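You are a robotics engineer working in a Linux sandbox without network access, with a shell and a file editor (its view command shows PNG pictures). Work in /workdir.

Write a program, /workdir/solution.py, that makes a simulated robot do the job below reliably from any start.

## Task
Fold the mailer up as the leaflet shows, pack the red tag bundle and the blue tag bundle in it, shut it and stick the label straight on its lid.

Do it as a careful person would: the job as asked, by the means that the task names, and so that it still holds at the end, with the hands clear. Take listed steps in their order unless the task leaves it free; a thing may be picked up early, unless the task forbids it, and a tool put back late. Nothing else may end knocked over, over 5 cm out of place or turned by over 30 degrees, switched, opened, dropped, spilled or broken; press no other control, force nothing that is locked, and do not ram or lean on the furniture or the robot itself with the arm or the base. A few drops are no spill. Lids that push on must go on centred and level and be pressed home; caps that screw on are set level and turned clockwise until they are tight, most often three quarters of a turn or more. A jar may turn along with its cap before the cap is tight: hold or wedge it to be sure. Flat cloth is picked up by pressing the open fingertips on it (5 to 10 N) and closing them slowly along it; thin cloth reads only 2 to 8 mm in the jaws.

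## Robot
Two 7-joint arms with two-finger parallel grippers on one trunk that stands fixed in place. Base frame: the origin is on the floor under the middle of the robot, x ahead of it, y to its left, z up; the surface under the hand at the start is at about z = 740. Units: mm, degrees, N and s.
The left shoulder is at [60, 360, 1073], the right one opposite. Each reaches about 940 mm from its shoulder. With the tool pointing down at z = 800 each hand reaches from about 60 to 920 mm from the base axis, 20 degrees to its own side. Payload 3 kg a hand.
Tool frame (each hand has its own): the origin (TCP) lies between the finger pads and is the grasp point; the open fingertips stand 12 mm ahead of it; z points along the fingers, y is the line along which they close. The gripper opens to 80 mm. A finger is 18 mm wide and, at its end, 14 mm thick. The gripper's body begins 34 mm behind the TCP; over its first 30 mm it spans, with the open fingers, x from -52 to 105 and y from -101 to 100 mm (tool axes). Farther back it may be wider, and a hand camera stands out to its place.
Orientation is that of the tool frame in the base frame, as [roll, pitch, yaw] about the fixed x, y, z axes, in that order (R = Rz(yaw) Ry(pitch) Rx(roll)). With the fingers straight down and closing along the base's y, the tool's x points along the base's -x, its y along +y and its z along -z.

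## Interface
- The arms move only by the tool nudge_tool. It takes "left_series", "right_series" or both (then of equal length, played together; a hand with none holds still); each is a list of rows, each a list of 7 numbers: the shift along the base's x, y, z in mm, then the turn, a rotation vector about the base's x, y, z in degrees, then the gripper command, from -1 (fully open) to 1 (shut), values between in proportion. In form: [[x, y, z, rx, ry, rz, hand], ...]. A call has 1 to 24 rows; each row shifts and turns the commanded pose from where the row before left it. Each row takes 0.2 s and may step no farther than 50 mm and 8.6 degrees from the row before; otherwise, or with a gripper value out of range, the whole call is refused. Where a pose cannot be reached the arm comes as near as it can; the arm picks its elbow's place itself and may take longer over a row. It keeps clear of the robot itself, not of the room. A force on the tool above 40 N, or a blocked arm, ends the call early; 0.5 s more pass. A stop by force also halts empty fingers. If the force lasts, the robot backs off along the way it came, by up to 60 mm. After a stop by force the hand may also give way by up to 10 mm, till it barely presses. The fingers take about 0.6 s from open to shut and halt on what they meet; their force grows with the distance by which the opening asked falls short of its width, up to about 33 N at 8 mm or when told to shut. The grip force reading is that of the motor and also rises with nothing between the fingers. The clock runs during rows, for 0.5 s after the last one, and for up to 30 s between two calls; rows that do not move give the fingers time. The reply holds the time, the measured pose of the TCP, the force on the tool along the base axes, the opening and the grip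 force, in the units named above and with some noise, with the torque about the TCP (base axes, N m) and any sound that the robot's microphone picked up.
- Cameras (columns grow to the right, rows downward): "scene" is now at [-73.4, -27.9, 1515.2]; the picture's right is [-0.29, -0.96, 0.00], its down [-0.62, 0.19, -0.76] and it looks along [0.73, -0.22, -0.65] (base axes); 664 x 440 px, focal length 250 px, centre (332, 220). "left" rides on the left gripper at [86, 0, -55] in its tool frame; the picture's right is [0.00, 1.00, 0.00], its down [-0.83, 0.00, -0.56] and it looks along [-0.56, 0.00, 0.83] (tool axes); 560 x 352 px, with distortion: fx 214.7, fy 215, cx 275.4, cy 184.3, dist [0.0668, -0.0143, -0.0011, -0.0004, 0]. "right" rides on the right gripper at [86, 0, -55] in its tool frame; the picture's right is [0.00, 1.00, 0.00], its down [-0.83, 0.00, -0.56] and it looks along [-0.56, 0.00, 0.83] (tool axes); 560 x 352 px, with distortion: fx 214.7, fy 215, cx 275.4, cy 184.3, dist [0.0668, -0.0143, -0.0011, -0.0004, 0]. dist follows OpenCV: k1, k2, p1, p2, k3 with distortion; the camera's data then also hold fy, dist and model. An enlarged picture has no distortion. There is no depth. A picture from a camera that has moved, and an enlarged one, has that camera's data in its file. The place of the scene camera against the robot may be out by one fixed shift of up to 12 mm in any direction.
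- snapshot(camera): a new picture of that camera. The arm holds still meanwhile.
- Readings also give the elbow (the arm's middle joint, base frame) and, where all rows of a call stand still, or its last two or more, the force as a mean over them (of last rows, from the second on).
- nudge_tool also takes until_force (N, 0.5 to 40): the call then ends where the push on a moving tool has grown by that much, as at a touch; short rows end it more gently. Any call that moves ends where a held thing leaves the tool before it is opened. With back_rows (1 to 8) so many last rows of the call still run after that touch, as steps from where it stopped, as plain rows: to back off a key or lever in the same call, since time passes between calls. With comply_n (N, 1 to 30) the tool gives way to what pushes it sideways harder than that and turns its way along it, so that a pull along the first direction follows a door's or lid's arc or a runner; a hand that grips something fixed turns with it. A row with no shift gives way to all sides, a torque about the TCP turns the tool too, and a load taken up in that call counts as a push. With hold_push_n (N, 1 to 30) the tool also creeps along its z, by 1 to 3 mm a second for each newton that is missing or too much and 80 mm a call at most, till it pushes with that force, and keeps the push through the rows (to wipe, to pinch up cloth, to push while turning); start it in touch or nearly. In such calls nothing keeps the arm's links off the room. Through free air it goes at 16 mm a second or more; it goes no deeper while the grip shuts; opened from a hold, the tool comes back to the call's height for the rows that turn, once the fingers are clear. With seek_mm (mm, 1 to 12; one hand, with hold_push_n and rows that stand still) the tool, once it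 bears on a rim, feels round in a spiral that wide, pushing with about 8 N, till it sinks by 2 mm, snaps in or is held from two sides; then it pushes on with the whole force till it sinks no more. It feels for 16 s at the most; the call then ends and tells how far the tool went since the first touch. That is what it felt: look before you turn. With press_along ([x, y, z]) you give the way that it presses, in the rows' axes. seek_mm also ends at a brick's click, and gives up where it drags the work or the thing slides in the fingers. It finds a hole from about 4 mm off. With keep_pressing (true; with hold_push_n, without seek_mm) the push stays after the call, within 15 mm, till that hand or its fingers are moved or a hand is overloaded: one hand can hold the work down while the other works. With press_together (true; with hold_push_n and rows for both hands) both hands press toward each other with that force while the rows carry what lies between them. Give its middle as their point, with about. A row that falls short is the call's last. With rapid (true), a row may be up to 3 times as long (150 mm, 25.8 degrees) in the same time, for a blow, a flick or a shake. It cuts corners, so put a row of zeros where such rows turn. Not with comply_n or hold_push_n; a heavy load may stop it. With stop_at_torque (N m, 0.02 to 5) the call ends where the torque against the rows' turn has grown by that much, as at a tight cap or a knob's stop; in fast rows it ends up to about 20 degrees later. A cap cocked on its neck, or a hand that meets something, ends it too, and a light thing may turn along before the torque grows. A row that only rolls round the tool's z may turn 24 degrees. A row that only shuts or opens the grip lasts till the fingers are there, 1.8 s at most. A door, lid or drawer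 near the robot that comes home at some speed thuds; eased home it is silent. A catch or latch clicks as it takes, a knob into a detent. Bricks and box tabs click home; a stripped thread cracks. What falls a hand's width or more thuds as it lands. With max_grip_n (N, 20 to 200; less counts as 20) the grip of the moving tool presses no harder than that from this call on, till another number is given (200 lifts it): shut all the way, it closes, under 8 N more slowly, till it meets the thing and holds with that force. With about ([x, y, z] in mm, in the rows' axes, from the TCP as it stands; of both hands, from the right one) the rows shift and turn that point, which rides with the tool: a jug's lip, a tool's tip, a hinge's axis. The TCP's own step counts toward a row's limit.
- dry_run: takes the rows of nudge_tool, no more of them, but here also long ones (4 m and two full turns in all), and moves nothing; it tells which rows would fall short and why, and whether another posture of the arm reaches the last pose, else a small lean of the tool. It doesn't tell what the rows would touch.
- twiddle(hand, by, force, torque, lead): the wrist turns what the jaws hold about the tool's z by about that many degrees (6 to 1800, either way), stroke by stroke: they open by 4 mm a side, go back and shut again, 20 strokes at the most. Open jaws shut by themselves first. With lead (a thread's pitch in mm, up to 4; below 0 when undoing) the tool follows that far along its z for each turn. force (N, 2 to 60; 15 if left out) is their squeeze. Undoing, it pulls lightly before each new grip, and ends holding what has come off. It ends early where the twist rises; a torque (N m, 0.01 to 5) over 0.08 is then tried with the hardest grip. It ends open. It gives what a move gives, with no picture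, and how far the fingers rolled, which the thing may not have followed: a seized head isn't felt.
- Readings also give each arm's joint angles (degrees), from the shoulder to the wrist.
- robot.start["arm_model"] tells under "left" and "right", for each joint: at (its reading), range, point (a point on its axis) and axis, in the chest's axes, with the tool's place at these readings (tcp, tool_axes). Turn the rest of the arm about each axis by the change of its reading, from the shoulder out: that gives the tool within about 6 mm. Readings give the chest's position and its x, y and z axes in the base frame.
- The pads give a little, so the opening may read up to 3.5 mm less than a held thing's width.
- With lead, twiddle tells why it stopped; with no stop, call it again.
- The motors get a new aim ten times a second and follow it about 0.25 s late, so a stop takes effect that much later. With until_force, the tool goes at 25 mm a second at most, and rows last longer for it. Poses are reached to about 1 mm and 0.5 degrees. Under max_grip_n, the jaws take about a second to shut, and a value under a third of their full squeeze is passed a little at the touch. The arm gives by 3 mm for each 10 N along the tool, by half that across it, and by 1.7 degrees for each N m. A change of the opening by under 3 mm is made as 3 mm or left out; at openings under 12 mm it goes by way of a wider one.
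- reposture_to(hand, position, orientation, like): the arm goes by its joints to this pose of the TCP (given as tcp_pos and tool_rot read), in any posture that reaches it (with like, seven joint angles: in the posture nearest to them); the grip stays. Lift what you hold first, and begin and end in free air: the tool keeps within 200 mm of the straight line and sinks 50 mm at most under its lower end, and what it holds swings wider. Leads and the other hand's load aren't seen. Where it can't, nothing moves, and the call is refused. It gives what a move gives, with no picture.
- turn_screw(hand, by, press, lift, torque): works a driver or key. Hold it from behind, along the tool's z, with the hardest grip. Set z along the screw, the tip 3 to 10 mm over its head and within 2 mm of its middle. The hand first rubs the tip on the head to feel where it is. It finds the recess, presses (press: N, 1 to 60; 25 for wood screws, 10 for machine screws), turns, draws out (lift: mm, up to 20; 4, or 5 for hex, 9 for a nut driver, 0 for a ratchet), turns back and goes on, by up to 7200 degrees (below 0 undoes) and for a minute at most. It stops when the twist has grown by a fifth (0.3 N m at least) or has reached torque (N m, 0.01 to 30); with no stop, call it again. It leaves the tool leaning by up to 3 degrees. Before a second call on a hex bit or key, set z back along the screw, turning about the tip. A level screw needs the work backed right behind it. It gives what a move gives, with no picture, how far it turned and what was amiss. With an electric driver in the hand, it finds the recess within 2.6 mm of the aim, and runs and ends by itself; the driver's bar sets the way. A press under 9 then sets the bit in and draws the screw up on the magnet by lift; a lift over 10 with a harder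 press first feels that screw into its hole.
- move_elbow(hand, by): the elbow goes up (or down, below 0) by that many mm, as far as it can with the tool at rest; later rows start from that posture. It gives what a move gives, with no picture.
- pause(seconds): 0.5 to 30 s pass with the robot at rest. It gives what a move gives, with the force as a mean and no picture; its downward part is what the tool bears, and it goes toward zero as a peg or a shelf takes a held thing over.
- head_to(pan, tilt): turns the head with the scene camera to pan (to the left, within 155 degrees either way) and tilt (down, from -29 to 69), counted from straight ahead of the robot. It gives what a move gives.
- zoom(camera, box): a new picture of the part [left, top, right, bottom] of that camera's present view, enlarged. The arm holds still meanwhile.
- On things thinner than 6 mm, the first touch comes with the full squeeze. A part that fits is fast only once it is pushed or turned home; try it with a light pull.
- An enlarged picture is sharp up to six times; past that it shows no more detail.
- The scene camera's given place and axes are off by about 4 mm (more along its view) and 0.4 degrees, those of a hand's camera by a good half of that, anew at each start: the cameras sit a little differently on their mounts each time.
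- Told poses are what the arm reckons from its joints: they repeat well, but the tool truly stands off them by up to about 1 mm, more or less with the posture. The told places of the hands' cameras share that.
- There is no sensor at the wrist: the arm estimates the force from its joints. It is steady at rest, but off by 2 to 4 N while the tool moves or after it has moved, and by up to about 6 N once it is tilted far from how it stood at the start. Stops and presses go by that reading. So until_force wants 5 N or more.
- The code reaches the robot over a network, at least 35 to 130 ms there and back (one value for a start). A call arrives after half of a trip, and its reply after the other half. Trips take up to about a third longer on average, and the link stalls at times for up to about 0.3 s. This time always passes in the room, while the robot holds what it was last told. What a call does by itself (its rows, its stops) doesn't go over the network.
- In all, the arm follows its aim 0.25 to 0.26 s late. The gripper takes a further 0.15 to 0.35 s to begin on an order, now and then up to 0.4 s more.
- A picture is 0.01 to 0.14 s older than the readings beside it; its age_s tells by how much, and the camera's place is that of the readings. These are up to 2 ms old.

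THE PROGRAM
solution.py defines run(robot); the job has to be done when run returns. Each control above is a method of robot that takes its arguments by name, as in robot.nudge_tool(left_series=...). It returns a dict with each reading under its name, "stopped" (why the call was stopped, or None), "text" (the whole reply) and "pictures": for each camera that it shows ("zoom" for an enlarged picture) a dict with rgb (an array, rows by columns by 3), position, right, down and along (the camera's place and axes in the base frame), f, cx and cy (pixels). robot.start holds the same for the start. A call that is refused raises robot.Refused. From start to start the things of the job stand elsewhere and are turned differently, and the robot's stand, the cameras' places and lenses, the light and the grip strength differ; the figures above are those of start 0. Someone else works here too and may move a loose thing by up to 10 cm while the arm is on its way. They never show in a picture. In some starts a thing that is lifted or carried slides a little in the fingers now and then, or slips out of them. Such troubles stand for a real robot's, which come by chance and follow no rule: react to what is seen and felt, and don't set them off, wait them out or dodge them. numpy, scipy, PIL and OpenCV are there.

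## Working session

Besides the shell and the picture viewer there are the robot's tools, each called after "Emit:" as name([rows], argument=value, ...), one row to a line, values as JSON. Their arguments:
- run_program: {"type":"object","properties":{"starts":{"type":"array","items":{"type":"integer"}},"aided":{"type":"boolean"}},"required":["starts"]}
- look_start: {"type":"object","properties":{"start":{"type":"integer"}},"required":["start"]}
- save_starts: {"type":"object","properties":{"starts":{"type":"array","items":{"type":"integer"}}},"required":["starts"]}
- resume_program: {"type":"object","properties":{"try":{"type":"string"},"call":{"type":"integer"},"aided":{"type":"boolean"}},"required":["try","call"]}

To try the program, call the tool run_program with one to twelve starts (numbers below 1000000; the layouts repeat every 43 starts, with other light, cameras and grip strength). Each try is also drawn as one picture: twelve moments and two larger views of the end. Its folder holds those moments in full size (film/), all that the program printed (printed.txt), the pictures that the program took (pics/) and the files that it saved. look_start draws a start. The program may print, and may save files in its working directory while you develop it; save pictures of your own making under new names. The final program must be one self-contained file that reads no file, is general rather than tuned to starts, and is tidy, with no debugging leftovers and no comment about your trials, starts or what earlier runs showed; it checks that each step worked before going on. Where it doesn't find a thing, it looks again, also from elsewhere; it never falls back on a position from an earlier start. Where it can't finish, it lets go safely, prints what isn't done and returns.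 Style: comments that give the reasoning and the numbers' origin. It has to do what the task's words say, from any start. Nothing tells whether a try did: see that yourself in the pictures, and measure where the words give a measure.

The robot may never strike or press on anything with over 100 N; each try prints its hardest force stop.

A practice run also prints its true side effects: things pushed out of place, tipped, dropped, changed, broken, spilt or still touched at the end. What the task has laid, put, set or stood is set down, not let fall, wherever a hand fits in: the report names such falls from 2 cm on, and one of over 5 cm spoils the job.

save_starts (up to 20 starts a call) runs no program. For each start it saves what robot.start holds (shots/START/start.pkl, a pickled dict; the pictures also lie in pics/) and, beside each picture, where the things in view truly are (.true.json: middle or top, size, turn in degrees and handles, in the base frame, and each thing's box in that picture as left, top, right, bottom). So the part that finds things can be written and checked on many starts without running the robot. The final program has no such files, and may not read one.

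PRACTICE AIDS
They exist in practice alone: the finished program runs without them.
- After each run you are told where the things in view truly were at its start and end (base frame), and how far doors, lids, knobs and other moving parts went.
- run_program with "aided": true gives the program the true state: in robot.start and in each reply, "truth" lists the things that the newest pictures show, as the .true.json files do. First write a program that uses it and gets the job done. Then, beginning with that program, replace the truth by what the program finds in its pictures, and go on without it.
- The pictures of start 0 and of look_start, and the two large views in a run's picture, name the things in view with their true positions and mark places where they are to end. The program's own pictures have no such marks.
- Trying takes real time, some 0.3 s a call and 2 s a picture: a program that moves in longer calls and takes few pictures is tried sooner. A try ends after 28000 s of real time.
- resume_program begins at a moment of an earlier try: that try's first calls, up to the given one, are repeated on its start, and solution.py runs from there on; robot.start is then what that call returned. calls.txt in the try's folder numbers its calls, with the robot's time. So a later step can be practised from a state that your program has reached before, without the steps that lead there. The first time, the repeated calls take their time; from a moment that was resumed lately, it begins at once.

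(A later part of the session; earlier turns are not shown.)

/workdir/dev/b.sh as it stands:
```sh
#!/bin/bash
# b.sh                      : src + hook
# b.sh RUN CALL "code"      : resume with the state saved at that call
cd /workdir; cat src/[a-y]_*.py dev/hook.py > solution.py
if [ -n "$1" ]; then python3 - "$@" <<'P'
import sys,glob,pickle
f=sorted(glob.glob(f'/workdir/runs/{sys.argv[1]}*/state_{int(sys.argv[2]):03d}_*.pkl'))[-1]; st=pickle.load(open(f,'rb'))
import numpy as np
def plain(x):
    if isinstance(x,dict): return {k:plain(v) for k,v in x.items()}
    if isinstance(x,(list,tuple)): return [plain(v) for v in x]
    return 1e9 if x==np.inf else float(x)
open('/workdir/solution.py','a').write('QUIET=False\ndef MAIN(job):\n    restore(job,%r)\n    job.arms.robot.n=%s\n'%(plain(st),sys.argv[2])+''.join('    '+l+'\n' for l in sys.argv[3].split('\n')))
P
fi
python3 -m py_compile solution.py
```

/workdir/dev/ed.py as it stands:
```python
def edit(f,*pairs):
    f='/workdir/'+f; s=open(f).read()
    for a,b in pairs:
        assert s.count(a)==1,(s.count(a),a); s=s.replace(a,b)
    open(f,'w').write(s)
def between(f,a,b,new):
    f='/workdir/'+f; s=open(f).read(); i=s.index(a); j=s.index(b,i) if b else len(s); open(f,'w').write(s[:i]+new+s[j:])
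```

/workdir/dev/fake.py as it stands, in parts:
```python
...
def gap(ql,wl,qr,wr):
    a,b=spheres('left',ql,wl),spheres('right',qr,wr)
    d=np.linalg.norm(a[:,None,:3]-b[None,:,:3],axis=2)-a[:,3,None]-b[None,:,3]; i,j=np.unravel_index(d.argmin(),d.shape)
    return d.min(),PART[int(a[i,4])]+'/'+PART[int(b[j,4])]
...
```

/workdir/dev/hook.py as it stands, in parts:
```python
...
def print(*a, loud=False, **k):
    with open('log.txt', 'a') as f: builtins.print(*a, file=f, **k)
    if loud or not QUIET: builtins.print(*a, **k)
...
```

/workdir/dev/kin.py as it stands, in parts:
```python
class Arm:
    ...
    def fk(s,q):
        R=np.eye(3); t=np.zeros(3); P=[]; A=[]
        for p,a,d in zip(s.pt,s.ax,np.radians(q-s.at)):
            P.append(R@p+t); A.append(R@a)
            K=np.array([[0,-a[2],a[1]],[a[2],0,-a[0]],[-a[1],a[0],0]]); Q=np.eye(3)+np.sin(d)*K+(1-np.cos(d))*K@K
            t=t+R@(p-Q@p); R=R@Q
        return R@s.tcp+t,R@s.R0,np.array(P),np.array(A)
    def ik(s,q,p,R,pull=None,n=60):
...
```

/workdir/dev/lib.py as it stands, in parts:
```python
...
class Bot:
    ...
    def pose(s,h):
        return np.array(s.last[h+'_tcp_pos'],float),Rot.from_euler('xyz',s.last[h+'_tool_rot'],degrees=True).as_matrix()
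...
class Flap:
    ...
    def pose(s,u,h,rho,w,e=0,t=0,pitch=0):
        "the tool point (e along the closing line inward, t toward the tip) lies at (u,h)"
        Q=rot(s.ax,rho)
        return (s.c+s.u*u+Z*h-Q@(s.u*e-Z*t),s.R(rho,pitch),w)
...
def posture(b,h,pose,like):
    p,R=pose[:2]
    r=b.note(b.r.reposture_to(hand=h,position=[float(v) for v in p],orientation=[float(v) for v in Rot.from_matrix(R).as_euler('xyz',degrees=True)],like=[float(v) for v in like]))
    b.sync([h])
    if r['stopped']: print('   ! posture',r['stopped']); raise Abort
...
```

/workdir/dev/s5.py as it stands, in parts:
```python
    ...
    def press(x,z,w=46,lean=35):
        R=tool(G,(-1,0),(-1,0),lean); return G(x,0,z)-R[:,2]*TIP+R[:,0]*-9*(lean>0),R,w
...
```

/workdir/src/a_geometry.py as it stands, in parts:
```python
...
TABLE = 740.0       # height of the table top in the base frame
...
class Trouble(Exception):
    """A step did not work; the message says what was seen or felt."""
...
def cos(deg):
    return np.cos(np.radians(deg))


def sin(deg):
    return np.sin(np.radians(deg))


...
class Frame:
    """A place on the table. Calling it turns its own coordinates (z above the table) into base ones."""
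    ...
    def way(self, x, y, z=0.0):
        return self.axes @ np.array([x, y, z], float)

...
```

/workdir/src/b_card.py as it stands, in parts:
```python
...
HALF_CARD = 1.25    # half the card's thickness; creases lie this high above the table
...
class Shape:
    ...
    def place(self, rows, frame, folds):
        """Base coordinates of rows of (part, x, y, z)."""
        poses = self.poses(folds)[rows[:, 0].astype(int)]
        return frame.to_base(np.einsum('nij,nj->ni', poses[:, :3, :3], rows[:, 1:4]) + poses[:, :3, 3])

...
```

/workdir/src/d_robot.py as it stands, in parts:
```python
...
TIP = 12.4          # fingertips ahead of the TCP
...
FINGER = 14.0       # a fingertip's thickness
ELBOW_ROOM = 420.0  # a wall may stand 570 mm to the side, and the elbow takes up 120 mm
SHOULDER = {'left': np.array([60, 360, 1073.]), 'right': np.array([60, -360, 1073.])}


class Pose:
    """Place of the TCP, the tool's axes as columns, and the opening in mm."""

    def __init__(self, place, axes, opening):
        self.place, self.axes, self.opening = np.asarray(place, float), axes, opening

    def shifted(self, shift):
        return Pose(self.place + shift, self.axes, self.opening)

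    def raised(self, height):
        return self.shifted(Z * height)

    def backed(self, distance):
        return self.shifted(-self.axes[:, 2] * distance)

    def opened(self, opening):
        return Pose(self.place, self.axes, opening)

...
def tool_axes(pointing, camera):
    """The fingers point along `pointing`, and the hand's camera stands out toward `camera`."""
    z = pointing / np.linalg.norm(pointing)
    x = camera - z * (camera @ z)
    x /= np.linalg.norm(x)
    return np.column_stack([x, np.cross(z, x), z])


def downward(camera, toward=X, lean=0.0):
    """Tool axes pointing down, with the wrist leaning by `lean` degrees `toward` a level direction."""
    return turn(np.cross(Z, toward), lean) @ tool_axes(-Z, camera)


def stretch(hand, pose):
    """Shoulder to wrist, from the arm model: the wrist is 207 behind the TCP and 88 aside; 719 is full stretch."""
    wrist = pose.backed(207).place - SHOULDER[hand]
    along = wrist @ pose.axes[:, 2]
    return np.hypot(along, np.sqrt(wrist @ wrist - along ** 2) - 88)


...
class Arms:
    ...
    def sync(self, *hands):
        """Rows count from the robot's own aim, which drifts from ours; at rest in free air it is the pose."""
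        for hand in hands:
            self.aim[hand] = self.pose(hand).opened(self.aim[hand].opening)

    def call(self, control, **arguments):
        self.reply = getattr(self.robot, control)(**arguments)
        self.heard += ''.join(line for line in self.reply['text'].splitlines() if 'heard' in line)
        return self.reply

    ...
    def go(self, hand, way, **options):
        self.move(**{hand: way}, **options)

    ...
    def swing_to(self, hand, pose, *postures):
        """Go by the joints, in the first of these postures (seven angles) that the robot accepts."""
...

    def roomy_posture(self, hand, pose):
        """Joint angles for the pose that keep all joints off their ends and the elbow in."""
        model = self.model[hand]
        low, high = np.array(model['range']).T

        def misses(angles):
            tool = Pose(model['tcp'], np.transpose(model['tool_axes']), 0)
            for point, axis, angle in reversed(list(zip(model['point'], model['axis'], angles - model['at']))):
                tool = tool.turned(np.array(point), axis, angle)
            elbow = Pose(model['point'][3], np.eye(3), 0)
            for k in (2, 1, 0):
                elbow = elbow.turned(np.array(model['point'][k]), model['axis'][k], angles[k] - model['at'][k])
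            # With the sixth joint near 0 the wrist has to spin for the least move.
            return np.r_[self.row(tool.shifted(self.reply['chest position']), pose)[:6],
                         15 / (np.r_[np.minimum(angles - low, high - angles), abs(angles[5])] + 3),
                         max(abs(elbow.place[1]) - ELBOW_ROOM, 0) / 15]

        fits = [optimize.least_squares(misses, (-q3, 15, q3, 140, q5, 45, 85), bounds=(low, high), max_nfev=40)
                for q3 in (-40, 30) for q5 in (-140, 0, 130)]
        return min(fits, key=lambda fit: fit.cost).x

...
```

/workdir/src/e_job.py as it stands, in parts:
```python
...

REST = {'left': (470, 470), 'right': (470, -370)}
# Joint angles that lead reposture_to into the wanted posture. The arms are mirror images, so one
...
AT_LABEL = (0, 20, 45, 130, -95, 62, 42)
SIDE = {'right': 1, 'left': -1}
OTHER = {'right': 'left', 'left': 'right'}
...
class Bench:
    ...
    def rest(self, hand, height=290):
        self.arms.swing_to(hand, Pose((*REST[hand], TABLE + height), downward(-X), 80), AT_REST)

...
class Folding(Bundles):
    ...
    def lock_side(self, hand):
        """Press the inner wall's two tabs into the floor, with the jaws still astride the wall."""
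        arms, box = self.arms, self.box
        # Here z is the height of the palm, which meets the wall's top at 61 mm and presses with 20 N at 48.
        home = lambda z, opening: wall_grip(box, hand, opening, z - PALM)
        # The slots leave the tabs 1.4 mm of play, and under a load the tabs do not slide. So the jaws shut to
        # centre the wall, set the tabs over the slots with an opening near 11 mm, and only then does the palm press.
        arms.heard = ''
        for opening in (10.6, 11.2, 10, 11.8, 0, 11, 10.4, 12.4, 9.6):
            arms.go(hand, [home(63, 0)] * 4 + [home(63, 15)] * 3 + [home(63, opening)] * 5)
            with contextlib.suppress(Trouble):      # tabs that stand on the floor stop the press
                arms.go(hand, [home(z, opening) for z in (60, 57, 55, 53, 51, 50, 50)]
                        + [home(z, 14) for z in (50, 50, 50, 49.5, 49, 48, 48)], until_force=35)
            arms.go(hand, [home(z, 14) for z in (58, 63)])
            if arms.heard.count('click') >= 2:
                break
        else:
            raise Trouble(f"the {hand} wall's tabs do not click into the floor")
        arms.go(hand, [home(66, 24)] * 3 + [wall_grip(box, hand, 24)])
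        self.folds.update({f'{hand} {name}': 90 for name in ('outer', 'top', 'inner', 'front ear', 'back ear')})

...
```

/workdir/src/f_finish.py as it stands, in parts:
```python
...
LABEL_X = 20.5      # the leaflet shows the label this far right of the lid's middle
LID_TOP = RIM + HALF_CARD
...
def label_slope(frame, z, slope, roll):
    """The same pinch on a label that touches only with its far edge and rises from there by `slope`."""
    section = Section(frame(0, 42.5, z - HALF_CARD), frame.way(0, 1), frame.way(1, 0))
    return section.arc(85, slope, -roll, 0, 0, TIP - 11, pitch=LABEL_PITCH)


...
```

```bash
cd /workdir; cat dev/load.py; cat dev/util.py | head -30; cat > /tmp/a.py <<'E'
import sys,pickle,glob
exec(open('/workdir/dev/fake.py').read())
exec(''.join(open(f).read() for f in sorted(glob.glob('/workdir/src/[a-y]_*.py'))))
np.set_printoptions(precision=1, suppress=True, linewidth=160)
def path(h,q0,pose,like,qo,wo,w):
    A=ARM[h]; like=np.array(like,float); q,e=A.ik(like,pose.place,pose.axes,pull=like,n=300); q0=np.array(q0,float)
    p0=A.fk(q0)[0]; print('goal q',q.round(),'e',round(e,2),p0,pose.place)
    for t in np.linspace(0,1,11):
        qq=q0+(q-q0)*t; p=A.fk(qq)[0]; d=pose.place-p0; s=np.clip((p-p0)@d/(d@d),0,1)
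        g=gap(qq,w,np.array(qo,float),wo) if h=='left' else gap(np.array(qo,float),wo,qq,w)
        print(round(t,1),p,'off %.0f sink %.0f'%(np.linalg.norm(p-p0-d*s),min(p0[2],pose.place[2])-p[2]),'gap %.0f %s'%g)
st=pickle.load(open('/workdir/runs/153_start3/state_238_measure.pkl','rb')); box=Frame(*st['box']); print(box)
s=-1; fold=-15; opening=20; radius=45; across=opening/2+FINGER
x = 77 + radius * cos(fold) + HALF_CARD * sin(fold) + 9 * sin(25); y = 52.5 - radius * sin(fold) + HALF_CARD * cos(fold)
P=Pose(box(s * x, y + across, 120), tool_axes(box.way(-s * cos(25), 0, -sin(25)), Z), opening).backed(TIP).shifted(box.way(45*s,0)).raised(30)
path('left',[-1,30,24,108,-17,45,-74],P,(5,45,-10,100,80,70,-20),[23,16,-1,122,38,30,-82],3,56)
st=pickle.load(open('/workdir/runs/153_start17/state_318_take_label.pkl','rb')); box=Frame(*st['box']); print(box)
lp=Frame(*box(LABEL_X, 0)[:2], box.yaw)
P=label_slope(lp, LID_TOP + 30, 32, 58).shifted(box.way(50,0,35))
path('right',[-11,36,-7,112,-21,-13,-91],P,AT_LABEL,[-17,-18,2,145,1,53,-16],76,0)
E
python3 /tmp/a.py
```

```text
import sys,time; sys.path.insert(0,'/workdir/dev')
from util import *
import glob
for _f in sorted(glob.glob('/workdir/src/[a-y]_*.py')): exec(compile(open(_f).read(),_f,'exec'))
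np.set_printoptions(precision=2,suppress=True,linewidth=170)
def draw(view,shape,frame,folds={},col=(255,0,255),im=None,k=1):
    im=cv2.resize(view.data['rgb'],None,fx=k,fy=k,interpolation=cv2.INTER_CUBIC) if im is None else im
    for u in view.project(shape.place(shape.border,frame,folds)):
        if abs(u).max()<3000: cv2.circle(im,tuple(np.round((u+.5)*k-.5).astype(int).tolist()),0,col,-1)
    return im
def sheet(ims,cols,name='/workdir/t.png'):
    h=max(i.shape[0] for i in ims); w=max(i.shape[1] for i in ims); W=np.zeros((h*((len(ims)+cols-1)//cols),w*cols,3),np.uint8)
    for k,i in enumerate(ims): W[h*(k//cols):h*(k//cols)+i.shape[0],w*(k%cols):w*(k%cols)+i.shape[1]]=i
    Image.fromarray(W).save(name)
def pic(run,n,cam=None):
    import glob,json
    from PIL import Image
    f=sorted(glob.glob(f'/workdir/runs/{run}*/pics/{n:03d}_{cam or "*"}.png'))[0]; d=json.load(open(f[:-3]+'json')); d['rgb']=np.array(Image.open(f).convert('RGB'))
    for k in('position','right','down','along'): d[k]=np.array(d[k],float)
    return d
def state(run,call):
    import pickle
    return pickle.load(open(sorted(glob.glob(f'/workdir/runs/{run}*/state_{call:03d}_*'))[-1],'rb'))
def view_of(run,n,s):
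    import os
    f=sorted(glob.glob(f'/workdir/runs/{run}*/pics/{n:03d}_*.png'))[0]; cam=os.path.basename(f)[4:-4]
    return View(pic(run,n),np.array(s['mounts'].get(cam,np.zeros(6))))
import json,pickle,numpy as np,cv2
from PIL import Image
def truth(s):
    T={}
    for c in ['scene','right','left']:
        d=json.load(open(f'/workdir/shots/{s}/pics/000_{c}.true.json'))
        for k,v in d.items():
            if isinstance(v,list):
                for x in v: T[x['name']]=x
    return T
def start(s): return pickle.load(open(f'/workdir/shots/{s}/start.pkl','rb'))
def loadpic(path):
    d=json.load(open(path.replace('.png','.json')))
    for k in('position','right','down','along','dist'):
        if k in d: d[k]=np.array(d[k],float)
    d['rgb']=np.array(Image.open(path).convert('RGB')); return d
def project(p,X):
    d=np.asarray(X,float)-p['position']
    z=d@p['along']; zz=np.where(z>1,z,np.nan); x=d@p['right']/zz; y=d@p['down']/zz
    if p.get('dist') is not None:
        k1,k2,p1,p2,k3=p['dist']; r2=x*x+y*y; r2=np.where(r2<3.2,r2,np.nan); g=1+k1*r2+k2*r2*r2+k3*r2**3
        x,y=x*g+2*p1*x*y+p2*(r2+2*x*x),y*g+p1*(r2+2*y*y)+2*p2*x*y
    return np.stack([p['cx']+p['f']*x,p['cy']+p.get('fy',p['f'])*y],-1)
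def plane(p,o,u,v,w,h):
    J,I=np.meshgrid(np.arange(w),np.arange(h))
    X=np.array(o,float)+J[...,None]*np.array(u,float)+I[...,None]*np.array(v,float)
    uv=np.nan_to_num(project(p,X),nan=-10).astype(np.float32)
    return cv2.remap(p['rgb'],uv[...,0],uv[...,1],cv2.INTER_LINEAR)
(591.8, -50.5) turned -108.0
goal q [ 14.  55. -10.  72.  71.  87.  52.] e 0.03 [651.9 129.7 889.3] [732.5  93.3 895.2]
0.0 [651.9 129.7 889.3] off 0 sink 0 gap 169 flange/cam
0.1 [655.9 140.6 876.7] off 17 sink 13 gap 182 wrist/wrist
0.2 [658.9 147.1 866.1] off 30 sink 23 gap 182 hand/hand
0.3 [662.  149.3 858.1] off 38 sink 31 gap 178 hand/finger
0.4 [666.4 147.7 853.1] off 43 sink 36 gap 174 hand/finger
0.5 [672.6 142.9 851.4] off 44 sink 38 gap 180 hand/finger
0.6 [681.2 135.5 853.1] off 42 sink 36 gap 192 hand/finger
0.7 [691.9 126.4 858.4] off 36 sink 31 gap 209 hand/finger
0.8 [704.5 116.  867.2] off 27 sink 22 gap 204 cam/cam
0.9 [718.3 104.8 879.5] off 15 sink 10 gap 200 cam/cam
1.0 [732.5  93.3 895.2] off 0 sink -6 gap 205 cam/cam
(608.4, -63.7) turned -108.6
goal q [  1.  24.  42. 128. -88.  74.  41.] e 0.0 [ 767.3 -534.5  909. ] [ 556.8 -120.7  910.3]
0.0 [ 767.3 -534.5  909. ] off 0 sink 0 gap 570 base/base
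0.1 [ 757.  -457.8  878.7] off 40 sink 30 gap 570 base/base
0.2 [ 735.8 -388.6  855.2] off 66 sink 54 gap 570 base/base
0.3 [ 707.4 -329.3  838.3] off 82 sink 71 gap 556 elbow/elbow
0.4 [ 675.7 -280.9  828. ] off 88 sink 81 gap 540 elbow/elbow
0.5 [ 644.6 -242.9  824.4] off 88 sink 85 gap 505 hand/flange
0.6 [ 617.  -213.3  827.6] off 83 sink 81 gap 446 hand/flange
0.7 [ 594.7 -189.5  837.6] off 73 sink 71 gap 394 hand/flange
0.8 [ 578.2 -168.1  854.6] off 56 sink 54 gap 351 hand/flange
0.9 [ 566.4 -146.   878.9] off 31 sink 30 gap 319 hand/flange
1.0 [ 556.8 -120.7  910.3] off 0 sink -1 gap 299 hand/flange
```

```bash
cd /workdir; grep -n "swing_to" src/*.py | cut -c1-170; for r in runs/152* runs/153*; do echo $r; grep -E "TAB|click" $r/log.txt | cut -c1-120; done
```

```text
src/d_robot.py:172:    def swing_to(self, hand, pose, *postures):
src/e_job.py:25:        self.arms.swing_to(hand, Pose((*REST[hand], TABLE + height), downward(-X), 80), AT_REST)
src/e_job.py:398:        arms.swing_to('left', hold(200, 140), (-22, 56, 50, 105, -25, 72, 30))
src/e_job.py:399:        arms.swing_to('right', hook(-1, 15).raised(170), (15, 40, 40, 133, -105, 40, 52))
src/e_job.py:441:        arms.swing_to('left', tuck_pinch(self.box, 'left', 24, back=60, lag=-15).raised(120), (10, 40, 0, 110, 60, 90, -60))
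src/e_job.py:523:        arms.swing_to(hand, outside.raised(120), (-14, 42, 39, 91, 5, 63, -100))
src/e_job.py:576:        arms.swing_to(hand, hook(234).raised(170), (5, 40, 10, 110, -10, 50, -10))
src/e_job.py:669:            arms.swing_to(hand, at.backed(50).shifted(self.box.way(60 * SIDE[hand], 0, 10)), AT_TUCK)
src/e_job.py:705:        arms.swing_to(hand, outside.raised(30), (5, 45, -10, 100, 80, 70, -20))
src/f_finish.py:55:            arms.swing_to('left', at(130).shifted(self.box.way(-40, 0)), AT_ANCHOR)
src/f_finish.py:71:        arms.swing_to('right', flap_pinch(box, 90, 0, distance=110), AT_TUCK)
src/f_finish.py:88:        arms.swing_to('right', pull(114).raised(70), (18, 32, 0, 92, 16, 60, -65))
src/f_finish.py:139:            arms.swing_to('right', outside.raised(55), arms.roomy_posture('right', outside.raised(35)))
src/f_finish.py:161:            arms.swing_to('right', over().shifted(self.box.way(50, 0, 35)), AT_LABEL)
src/f_finish.py:194:        arms.swing_to('right', press(0, 85, 50), AT_REST)       # the elbow comes in from the wall
runs/152_start33
   !187 ['heard: click, click']
runs/153_start14
   !183 ['heard: click, click']
  TAB r 10.6 z28.8 e-0.2 F [ 0.5 -0.4 -1.6] w10.6 O89.9 T79.9 I99.2 tab80.8 b88.4 f88.1 l5.9
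  TAB l 10.6 z29.2 e0.2 F [ 2.7 -0.1  1.9] w11.0 O89.9 T70.2 I108.6 tab80.8 b89.2 f89.6 l5.4
  TAB l 11.2 z29.6 e0.6 F [1.7 1.3 1.6] w11.9 O89.9 T70.2 I108.5 tab80.7 b89.4 f89.6 l5.2
  TAB l 10.0 z28.8 e-0.2 F [2.  1.1 1. ] w10.8 O89.7 T78.7 I101.7 tab82.1 b89.1 f89.2 l5.4
   !249 ['heard: click, click']
runs/153_start17
  TAB r 10.6 z29.4 e0.4 F [-1.5  0.3  0.1] w10.8 O89.8 T70.4 I107.7 tab80.1 b89.9 f85.4 l1.9
  TAB r 11.2 z29.2 e0.2 F [-0.3 -0.5 -0.5] w11.5 O89.8 T70.3 I108.2 tab80.5 b90.3 f85.4 l1.6
  TAB r 10.0 z29.6 e0.6 F [-1.3  0.1 -0.4] w9.2 O90.0 T69.8 I110.2 tab82.0 b91.0 f85.4 l1.5
  TAB r 11.8 z29.7 e0.7 F [-2.6  0.1  1.6] w12.5 O89.7 T70.5 I106.9 tab79.4 b91.0 f85.4 l1.4
  TAB r 0.0 z29.5 e0.5 F [-1.8 -0.   1.1] w9.0 O90.1 T67.9 I112.1 tab82.1 b91.3 f85.4 l1.8
   !160 ['heard: click, click']
  TAB l 10.6 z28.8 e-0.2 F [-2.3 -1.6 -0.7] w11.2 O89.9 T69.5 I109.0 tab80.5 b89.4 f90.0 l2.2
  TAB l 11.2 z29.3 e0.3 F [-2.2 -1.4  0.5] w11.5 O90.0 T75.4 I103.6 tab80.8 b89.5 f90.0 l2.4
   !211 ['heard: click, click']
runs/153_start22
  TAB r 10.6 z28.9 e-0.1 F [ 2.1 -0.  -1.5] w10.5 O89.9 T70.2 I108.4 tab80.6 b90.4 f85.5 l3.9
  TAB r 11.2 z29.7 e0.7 F [ 2.3 -1.  -2.3] w9.4 O90.1 T69.8 I110.2 tab82.0 b91.3 f85.5 l3.0
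   !161 ['heard: click, click']
   !207 ['heard: click, click']
  TAB l 10.6 z29.1 e0.1 F [ 1.   0.3 -2.3] w10.4 O89.6 T80.3 I98.9 tab80.9 b89.7 f89.9 l3.4
runs/153_start3
  TAB r 10.6 z29.3 e0.3 F [0.2 0.8 0.7] w10.2 O89.7 T76.7 I102.4 tab80.9 b87.7 f85.8 l3.6
   !173 ['heard: click, click']
  TAB l 10.6 z30.3 e1.3 F [-1.4 -1.3 -1. ] w11.2 O89.7 T70.5 I106.9 tab79.4 b89.3 f89.1 l1.9
  TAB l 11.2 z29.9 e0.9 F [ 1.2 -0.5 -2.4] w11.5 O89.7 T77.0 I102.4 tab81.2 b89.4 f88.3 l2.1
   !233 ['heard: click, click']
```

```bash
cd /workdir; cat dev/ed.py; cat > /tmp/e.py <<'E'
import sys; sys.path.insert(0,'/workdir/dev')
from ed import *
between('d_robot.py', "    def swing_to(", "    def roomy_posture(", '''    def swing_to(self, hand, pose, like):
        """Go by the joints, into the posture nearest to `like` (seven angles); if need be, by way of the rest."""
        if not (self.try_swing(hand, pose, like)
                or self.try_swing(hand, at_rest(hand, 460), AT_REST) and self.try_swing(hand, pose, like)):
            raise Trouble(f'the {hand} arm finds no way to its next place')

    def try_swing(self, hand, pose, like):
        # A swing that would dip by over 50 mm is refused, and one that ends higher dips less.
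        orientation = Rotation.from_matrix(pose.axes).as_euler('xyz', degrees=True).tolist()
        for height in (0, 90, 200):
            try:
                reply = self.call('reposture_to', hand=hand, position=pose.raised(height).place.tolist(),
                                  orientation=orientation, like=list(map(float, like)))
            except self.robot.Refused:
                continue
            self.sync(hand)
            if reply['stopped']:
                raise Trouble(f"the {hand} arm stopped: {reply['stopped']}")
            if height:
                self.go(hand, pose.opened(self.aim[hand].opening))
            return True
        return False

''')
edit('d_robot.py', ("SHOULDER = {'left': np.array([60, 360, 1073.]), 'right': np.array([60, -360, 1073.])}\n",
"""SHOULDER = {'left': np.array([60, 360, 1073.]), 'right': np.array([60, -360, 1073.])}
# Joint angles that lead reposture_to into the wanted posture. The arms are mirror images, so one set serves
# both. All such sets come from the arm model, chosen to keep the joints off their limits.
AT_REST = (-12, -10, 0, 140, 0, 50, -12)
AT_TUCK = (21, 15, 2, 124, 38, 26, -82)
AT_ANCHOR = (-5, 46, 29, 105, 35, 40, -119)
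AT_LABEL = (0, 20, 45, 130, -95, 62, 42)
"""),
("def stretch(hand, pose):", '''def at_rest(hand, height):
    """Beside the place where the mailer is folded."""
    return Pose((470, 470 if hand == 'left' else -370, TABLE + height), downward(-X), 80)


def stretch(hand, pose):'''))
between('e_job.py', "REST = {'left'", "SIDE = {", "")
edit('e_job.py', ("self.arms.swing_to(hand, Pose((*REST[hand], TABLE + height), downward(-X), 80), AT_REST)", "self.arms.swing_to(hand, at_rest(hand, height), AT_REST)"),
("for opening in (10.6, 11.2, 10, 11.8, 0, 11, 10.4, 12.4, 9.6):", "for opening in (10.2, 0, 10.8, 9.8, 11.4) * 2:"),
("with an opening near 11 mm, and only then does the palm press.", "with an opening near 10 mm, and only then does the palm press.\n        # The jaws meet an opening to within a millimetre, hence the several tries."))
E
python3 /tmp/e.py; sed -n 1,12p src/e_job.py; dev/b.sh 153_start3 238 "global QUIET; QUIET=True
job.wing('left'); job.leave_tuck('right'); job.take_tuck('left'); job.inspect_side('right'); job.wing('right'); job.leave_tuck('left'); go_on(job,'crease_tuck'); summary(job)"
```

```text
def edit(f,*pairs):
    f='/workdir/'+f; s=open(f).read()
    for a,b in pairs:
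        assert s.count(a)==1,(s.count(a),a); s=s.replace(a,b)
    open(f,'w').write(s)
def between(f,a,b,new):
    f='/workdir/'+f; s=open(f).read(); i=s.index(a); j=s.index(b,i) if b else len(s); open(f,'w').write(s[:i]+new+s[j:])
# ------------------------------------------------------------------ the job

REST = {'left': (470, 470), 'right': (470, -370)}
# Joint angles that lead reposture_to into the wanted posture. The arms are mirror images, so one
# set serves both. They come from the arm model, chosen to keep the joints off their limits.
AT_REST = (-12, -10, 0, 140, 0, 50, -12)
AT_TUCK = (21, 15, 2, 124, 38, 26, -82)
AT_ANCHOR = (-5, 46, 29, 105, 35, 40, -119)
AT_LABEL = (0, 20, 45, 130, -95, 62, 42)
SIDE = {'right': 1, 'left': -1}
OTHER = {'right': 'left', 'left': 'right'}
GRIP_X = 50.0       # the front wall and the tuck flap are pinched this far from the middleTraceback (most recent call last):
  File "/tmp/e.py", line 3, in <module>
    between('d_robot.py', "    def swing_to(", "    def roomy_posture(", '''    def swing_to(self, hand, pose, like):
    ~~~~~~~^^^^^^^^^^^^^^^^^^^^^^^^^^^^^^^^^^^^^^^^^^^^^^^^^^^^^^^^^^^^^^^^^^^^^^^^^^^^^^^^^^^^^^^^^^^^^^^^^^^^^^^^^^
            """Go by the joints, into the posture nearest to `like` (seven angles); if need be, by way of the rest."""
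            ^^^^^^^^^^^^^^^^^^^^^^^^^^^^^^^^^^^^^^^^^^^^^^^^^^^^^^^^^^^^^^^^^^^^^^^^^^^^^^^^^^^^^^^^^^^^^^^^^^^^^^^^^^
    ...<20 lines>...
    
    
    ''')
    ^^^^
  File "/workdir/dev/ed.py", line 7, in between
    f='/workdir/'+f; s=open(f).read(); i=s.index(a); j=s.index(b,i) if b else len(s); open(f,'w').write(s[:i]+new+s[j:])
                       ~~~~^^^
FileNotFoundError: [Errno 2] No such file or directory: '/workdir/d_robot.py'
```

```bash
cd /workdir; sed -i "s#('d_robot.py'#('src/d_robot.py'#; s#('e_job.py'#('src/e_job.py'#" /tmp/e.py; python3 /tmp/e.py; sed -n 1,8p src/e_job.py; dev/b.sh 153_start3 238 "global QUIET; QUIET=True
job.wing('left'); job.leave_tuck('right'); job.take_tuck('left'); job.inspect_side('right'); job.wing('right'); job.leave_tuck('left'); go_on(job,'crease_tuck'); summary(job)"
```

```text
# ------------------------------------------------------------------ the job

SIDE = {'right': 1, 'left': -1}
OTHER = {'right': 'left', 'left': 'right'}
GRIP_X = 50.0       # the front wall and the tuck flap are pinched this far from the middle
BUNDLE_GRIP = 20    # N; the lightest grip that the robot offers
```

Emit:
resume_program(try="runs/153_start3", call=238, aided=true)

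```text
start 3: the program ran to its end; ended at 734 s after 128 calls; force stops 0; side effects: none; picture: runs/154_start3/film.png
truly, at the start (base frame, mm): mailer middle [592.0, -66.0, 741.0], turned 5.0 degrees; red tag bundle middle [485.0, 238.0, 748.0], turned -124.0 degrees; mailer inside top [592.0, -63.0, 743.0], turned 5.0 degrees; blue tag bundle middle [722.0, 290.0, 748.0], turned -43.0 degrees; label middle [659.0, -448.0, 815.0], turned -98.0 degrees; mailer left front ear middle [491.0, -156.0, 741.0], turned to -0.0 degrees (shut 90.0, open 0.0); mailer front wall middle [599.0, -148.0, 741.0], turned to 0.0 degrees (shut 90.0, open 0.0); mailer left outer wall middle [476.0, -76.0, 741.0], turned to -0.0 degrees (shut 90.0, open 0.0); mailer left wall top middle [444.0, -79.0, 741.0], turned to -0.0 degrees (shut 90.0, open 0.0); mailer left inner wall middle [413.0, -82.0, 741.0], turned to -0.0 degrees (shut 90.0, open 0.0); mailer right front ear middle [707.0, -138.0, 741.0], turned to -0.0 degrees (shut 90.0, open 0.0); label feeder middle [699.0, -453.0, 777.0], turned -98.0 degrees; mailer tuck flap middle [572.0, 173.0, 741.0], turned to -0.0 degrees (shut 90.0, open 0.0); mailer left back ear middle [477.0, 5.0, 741.0], turned to 0.0 degrees (shut 90.0, open 0.0); mailer right outer wall middle [709.0, -57.0, 741.0], turned to -0.0 degrees (shut 90.0, open 0.0); mailer back wall middle [585.0, 16.0, 741.0], turned to -0.0 degrees (shut 90.0, open 0.0)
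truly, at the end (base frame, mm): label middle [599.0, -83.0, 798.0], turned -111.0 degrees; head plate middle [590.0, 447.0, 758.0], turned 0.0 degrees; stripper plate middle [590.0, 525.0, 756.0], turned 0.0 degrees; plate rest middle [590.0, 486.0, 746.0], turned -90.0 degrees; mailer right wall top middle [575.0, -142.0, 799.0], turned to 88.4 degrees (shut 90.0, open 0.0); punch block middle [625.0, 620.0, 762.0], turned -90.0 degrees; stop pin middle [670.0, 620.0, 788.0], turned -90.0 degrees; label feeder middle [699.0, -453.0, 777.0], turned -98.0 degrees; mailer right outer wall middle [574.0, -145.0, 770.0], turned to 89.5 degrees (shut 90.0, open 0.0); mailer right lid wing middle [579.0, -135.0, 775.0], turned to 88.9 degrees (shut 90.0, open 0.0); mailer right inner wall middle [577.0, -139.0, 771.0], turned to 90.9 degrees (shut 90.0, open 0.0); mailer lid middle [605.0, -63.0, 796.0], turned to 91.5 degrees (shut 90.0, open 0.0); mailer front wall middle [554.0, -43.0, 770.0], turned to 89.3 degrees (shut 90.0, open 0.0); mailer tuck flap middle [557.0, -44.0, 769.0], turned to 88.0 degrees (shut 90.0, open 0.0); mailer back wall middle [655.0, -81.0, 770.0], turned to 91.0 degrees (shut 90.0, open 0.0)
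truly, parts that move: mailer left front ear turns from 90 (shut) to 0 (open) degrees: -0 at the start, -70.7 to 144.1 on the way, 89.5 at the end; mailer front wall turns from 90 (shut) to 0 (open) degrees: 0 at the start, 0 to 160.6 on the way, 89.3 at the end; mailer left outer wall turns from 90 (shut) to 0 (open) degrees: -0 at the start, -5.4 to 90.4 on the way, 89.5 at the end; mailer left wall top turns from 90 (shut) to 0 (open) degrees: -0 at the start, -2.4 to 99.5 on the way, 89.4 at the end; mailer left inner wall turns from 90 (shut) to 0 (open) degrees: -0 at the start, -2 to 106.9 on the way, 89.9 at the end; mailer right front ear turns from 90 (shut) to 0 (open) degrees: -0 at the start, -70.7 to 145.8 on the way, 89.5 at the end; mailer tuck flap turns from 90 (shut) to 0 (open) degrees: -0 at the start, -14.9 to 118 on the way, 88 at the end; mailer left back ear turns from 90 (shut) to 0 (open) degrees: 0 at the start, -1.2 to 127.1 on the way, 89.5 at the end
END lid 91.5 label 20.8,1.3,-0.7 [797.0, 800.0]
```

```bash
cd /workdir; sed -n 236,246p runs/154_start3/calls.txt; head -5 runs/154_start3/log.txt; grep -n "def try_swing" -A18 src/d_robot.py | head -30; dev/b.sh 153_start17 318 "global QUIET; QUIET=True
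tl=job.take_label; job.take_label=lambda: setattr(job,'take_label',tl)
go_on(job,'bring_label'); summary(job)"
```

```text
236 458.4 s nudge_tool
237 461.6 s nudge_tool
238 461.7 s snapshot
239 465.6 s reposture_to
240 467.0 s nudge_tool
241 468.3 s nudge_tool
242 469.5 s nudge_tool
243 474.7 s nudge_tool
244 477.3 s pause
245 480.7 s nudge_tool
246 483.5 s nudge_tool
245 wing l
  249 unmoved l True
250 take_tuck l
  252 measure r err 1.2,-0.1,-0.1 n131 b0.00  | LBE=90 LLW=87 LWT=90 RBE=90 RFE=90 RIW=91 ROW=90 RWT=88
258 wing r
189:    def try_swing(self, hand, pose, like):
190-        # A swing that would dip by over 50 mm is refused, and one that ends higher dips less.
191-        orientation = Rotation.from_matrix(pose.axes).as_euler('xyz', degrees=True).tolist()
192-        for height in (0, 90, 200):
193-            try:
194-                reply = self.call('reposture_to', hand=hand, position=pose.raised(height).place.tolist(),
195-                                  orientation=orientation, like=list(map(float, like)))
196-            except self.robot.Refused:
197-                continue
198-            self.sync(hand)
199-            if reply['stopped']:
200-                raise Trouble(f"the {hand} arm stopped: {reply['stopped']}")
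201-            if height:
202-                self.go(hand, pose.opened(self.aim[hand].opening))
203-            return True
204-        return False
205-
206-    def roomy_posture(self, hand, pose):
207-        """Joint angles for the pose that keep all joints off their ends and the elbow in."""
```

Emit:
resume_program(try="runs/153_start17", call=318, aided=true)

```text
start 17: the program ran to its end; ended at 744 s after 26 calls; force stops 1, the hardest at 40 N; side effects: none; picture: runs/155_start17/film.png
truly, at the start (base frame, mm): mailer middle [592.0, -167.0, 741.0], turned -101.0 degrees; red tag bundle middle [693.0, 151.0, 748.0], turned 84.0 degrees; mailer inside top [596.0, -168.0, 743.0], turned -101.0 degrees; blue tag bundle middle [815.0, -2.0, 748.0], turned 145.0 degrees; label middle [795.0, -522.0, 815.0], turned -74.0 degrees; mailer left front ear middle [533.0, -45.0, 741.0], turned to -0.0 degrees (shut 90.0, open 0.0); mailer left inner wall middle [626.0, 10.0, 741.0], turned to 0.0 degrees (shut 90.0, open 0.0); mailer left wall top middle [620.0, -21.0, 741.0], turned to 0.0 degrees (shut 90.0, open 0.0); mailer left outer wall middle [614.0, -52.0, 741.0], turned to -0.0 degrees (shut 90.0, open 0.0); mailer front wall middle [512.0, -151.0, 741.0], turned to 0.0 degrees (shut 90.0, open 0.0); mailer right wall top middle [564.0, -313.0, 741.0], turned to 0.0 degrees (shut 90.0, open 0.0); mailer right inner wall middle [558.0, -344.0, 741.0], turned to 0.0 degrees (shut 90.0, open 0.0); mailer right outer wall middle [570.0, -282.0, 741.0], turned to -0.0 degrees (shut 90.0, open 0.0); mailer right back ear middle [651.0, -289.0, 741.0], turned to 0.0 degrees (shut 90.0, open 0.0); mailer left back ear middle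 [692.0, -76.0, 741.0], turned to 0.0 degrees (shut 90.0, open 0.0); mailer right front ear middle [492.0, -258.0, 741.0], turned to -0.0 degrees (shut 90.0, open 0.0)
truly, at the end (base frame, mm): label middle [608.0, -80.0, 798.0], turned -108.0 degrees; mailer right wall top middle [587.0, -143.0, 799.0], turned to 89.7 degrees (shut 90.0, open 0.0); stripper plate middle [690.0, 425.0, 756.0], turned 0.0 degrees; mailer right outer wall middle [586.0, -146.0, 770.0], turned to 89.5 degrees (shut 90.0, open 0.0); mailer right lid wing middle [590.0, -135.0, 775.0], turned to 88.9 degrees (shut 90.0, open 0.0); mailer right inner wall middle [588.0, -139.0, 771.0], turned to 89.6 degrees (shut 90.0, open 0.0); plate rest middle [690.0, 386.0, 746.0], turned -90.0 degrees; head plate middle [690.0, 347.0, 758.0], turned 0.0 degrees; punch block middle [725.0, 520.0, 762.0], turned -90.0 degrees; mailer lid middle [614.0, -62.0, 796.0], turned to 91.5 degrees (shut 90.0, open 0.0); mailer front wall middle [562.0, -45.0, 770.0], turned to 89.3 degrees (shut 90.0, open 0.0); mailer tuck flap middle [565.0, -46.0, 769.0], turned to 88.0 degrees (shut 90.0, open 0.0); mailer back wall middle [665.0, -78.0, 770.0], turned to 91.0 degrees (shut 90.0, open 0.0)
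truly, parts that move: mailer left front ear turns from 90 (shut) to 0 (open) degrees: -0 at the start, -61.4 to 152 on the way, 89.5 at the end; mailer left inner wall turns from 90 (shut) to 0 (open) degrees: 0 at the start, -2.6 to 109.1 on the way, 91 at the end; mailer left wall top turns from 90 (shut) to 0 (open) degrees: 0 at the start, -3.1 to 99.4 on the way, 88.2 at the end; mailer left outer wall turns from 90 (shut) to 0 (open) degrees: -0 at the start, -6.6 to 90.4 on the way, 89.5 at the end; mailer front wall turns from 90 (shut) to 0 (open) degrees: 0 at the start, 0 to 158.2 on the way, 89.3 at the end; mailer right wall top turns from 90 (shut) to 0 (open) degrees: 0 at the start, -2.8 to 95.8 on the way, 89.7 at the end; mailer right inner wall turns from 90 (shut) to 0 (open) degrees: 0 at the start, -2.3 to 112.1 on the way, 89.6 at the end; mailer right outer wall turns from 90 (shut) to 0 (open) degrees: -0 at the start, -6 to 90.4 on the way, 89.5 at the end
END lid 91.5 label 19.0,-0.1,0.1 [796.0, 800.0]
```

```bash
cd /workdir; dev/b.sh
```

```text
(no output)
```

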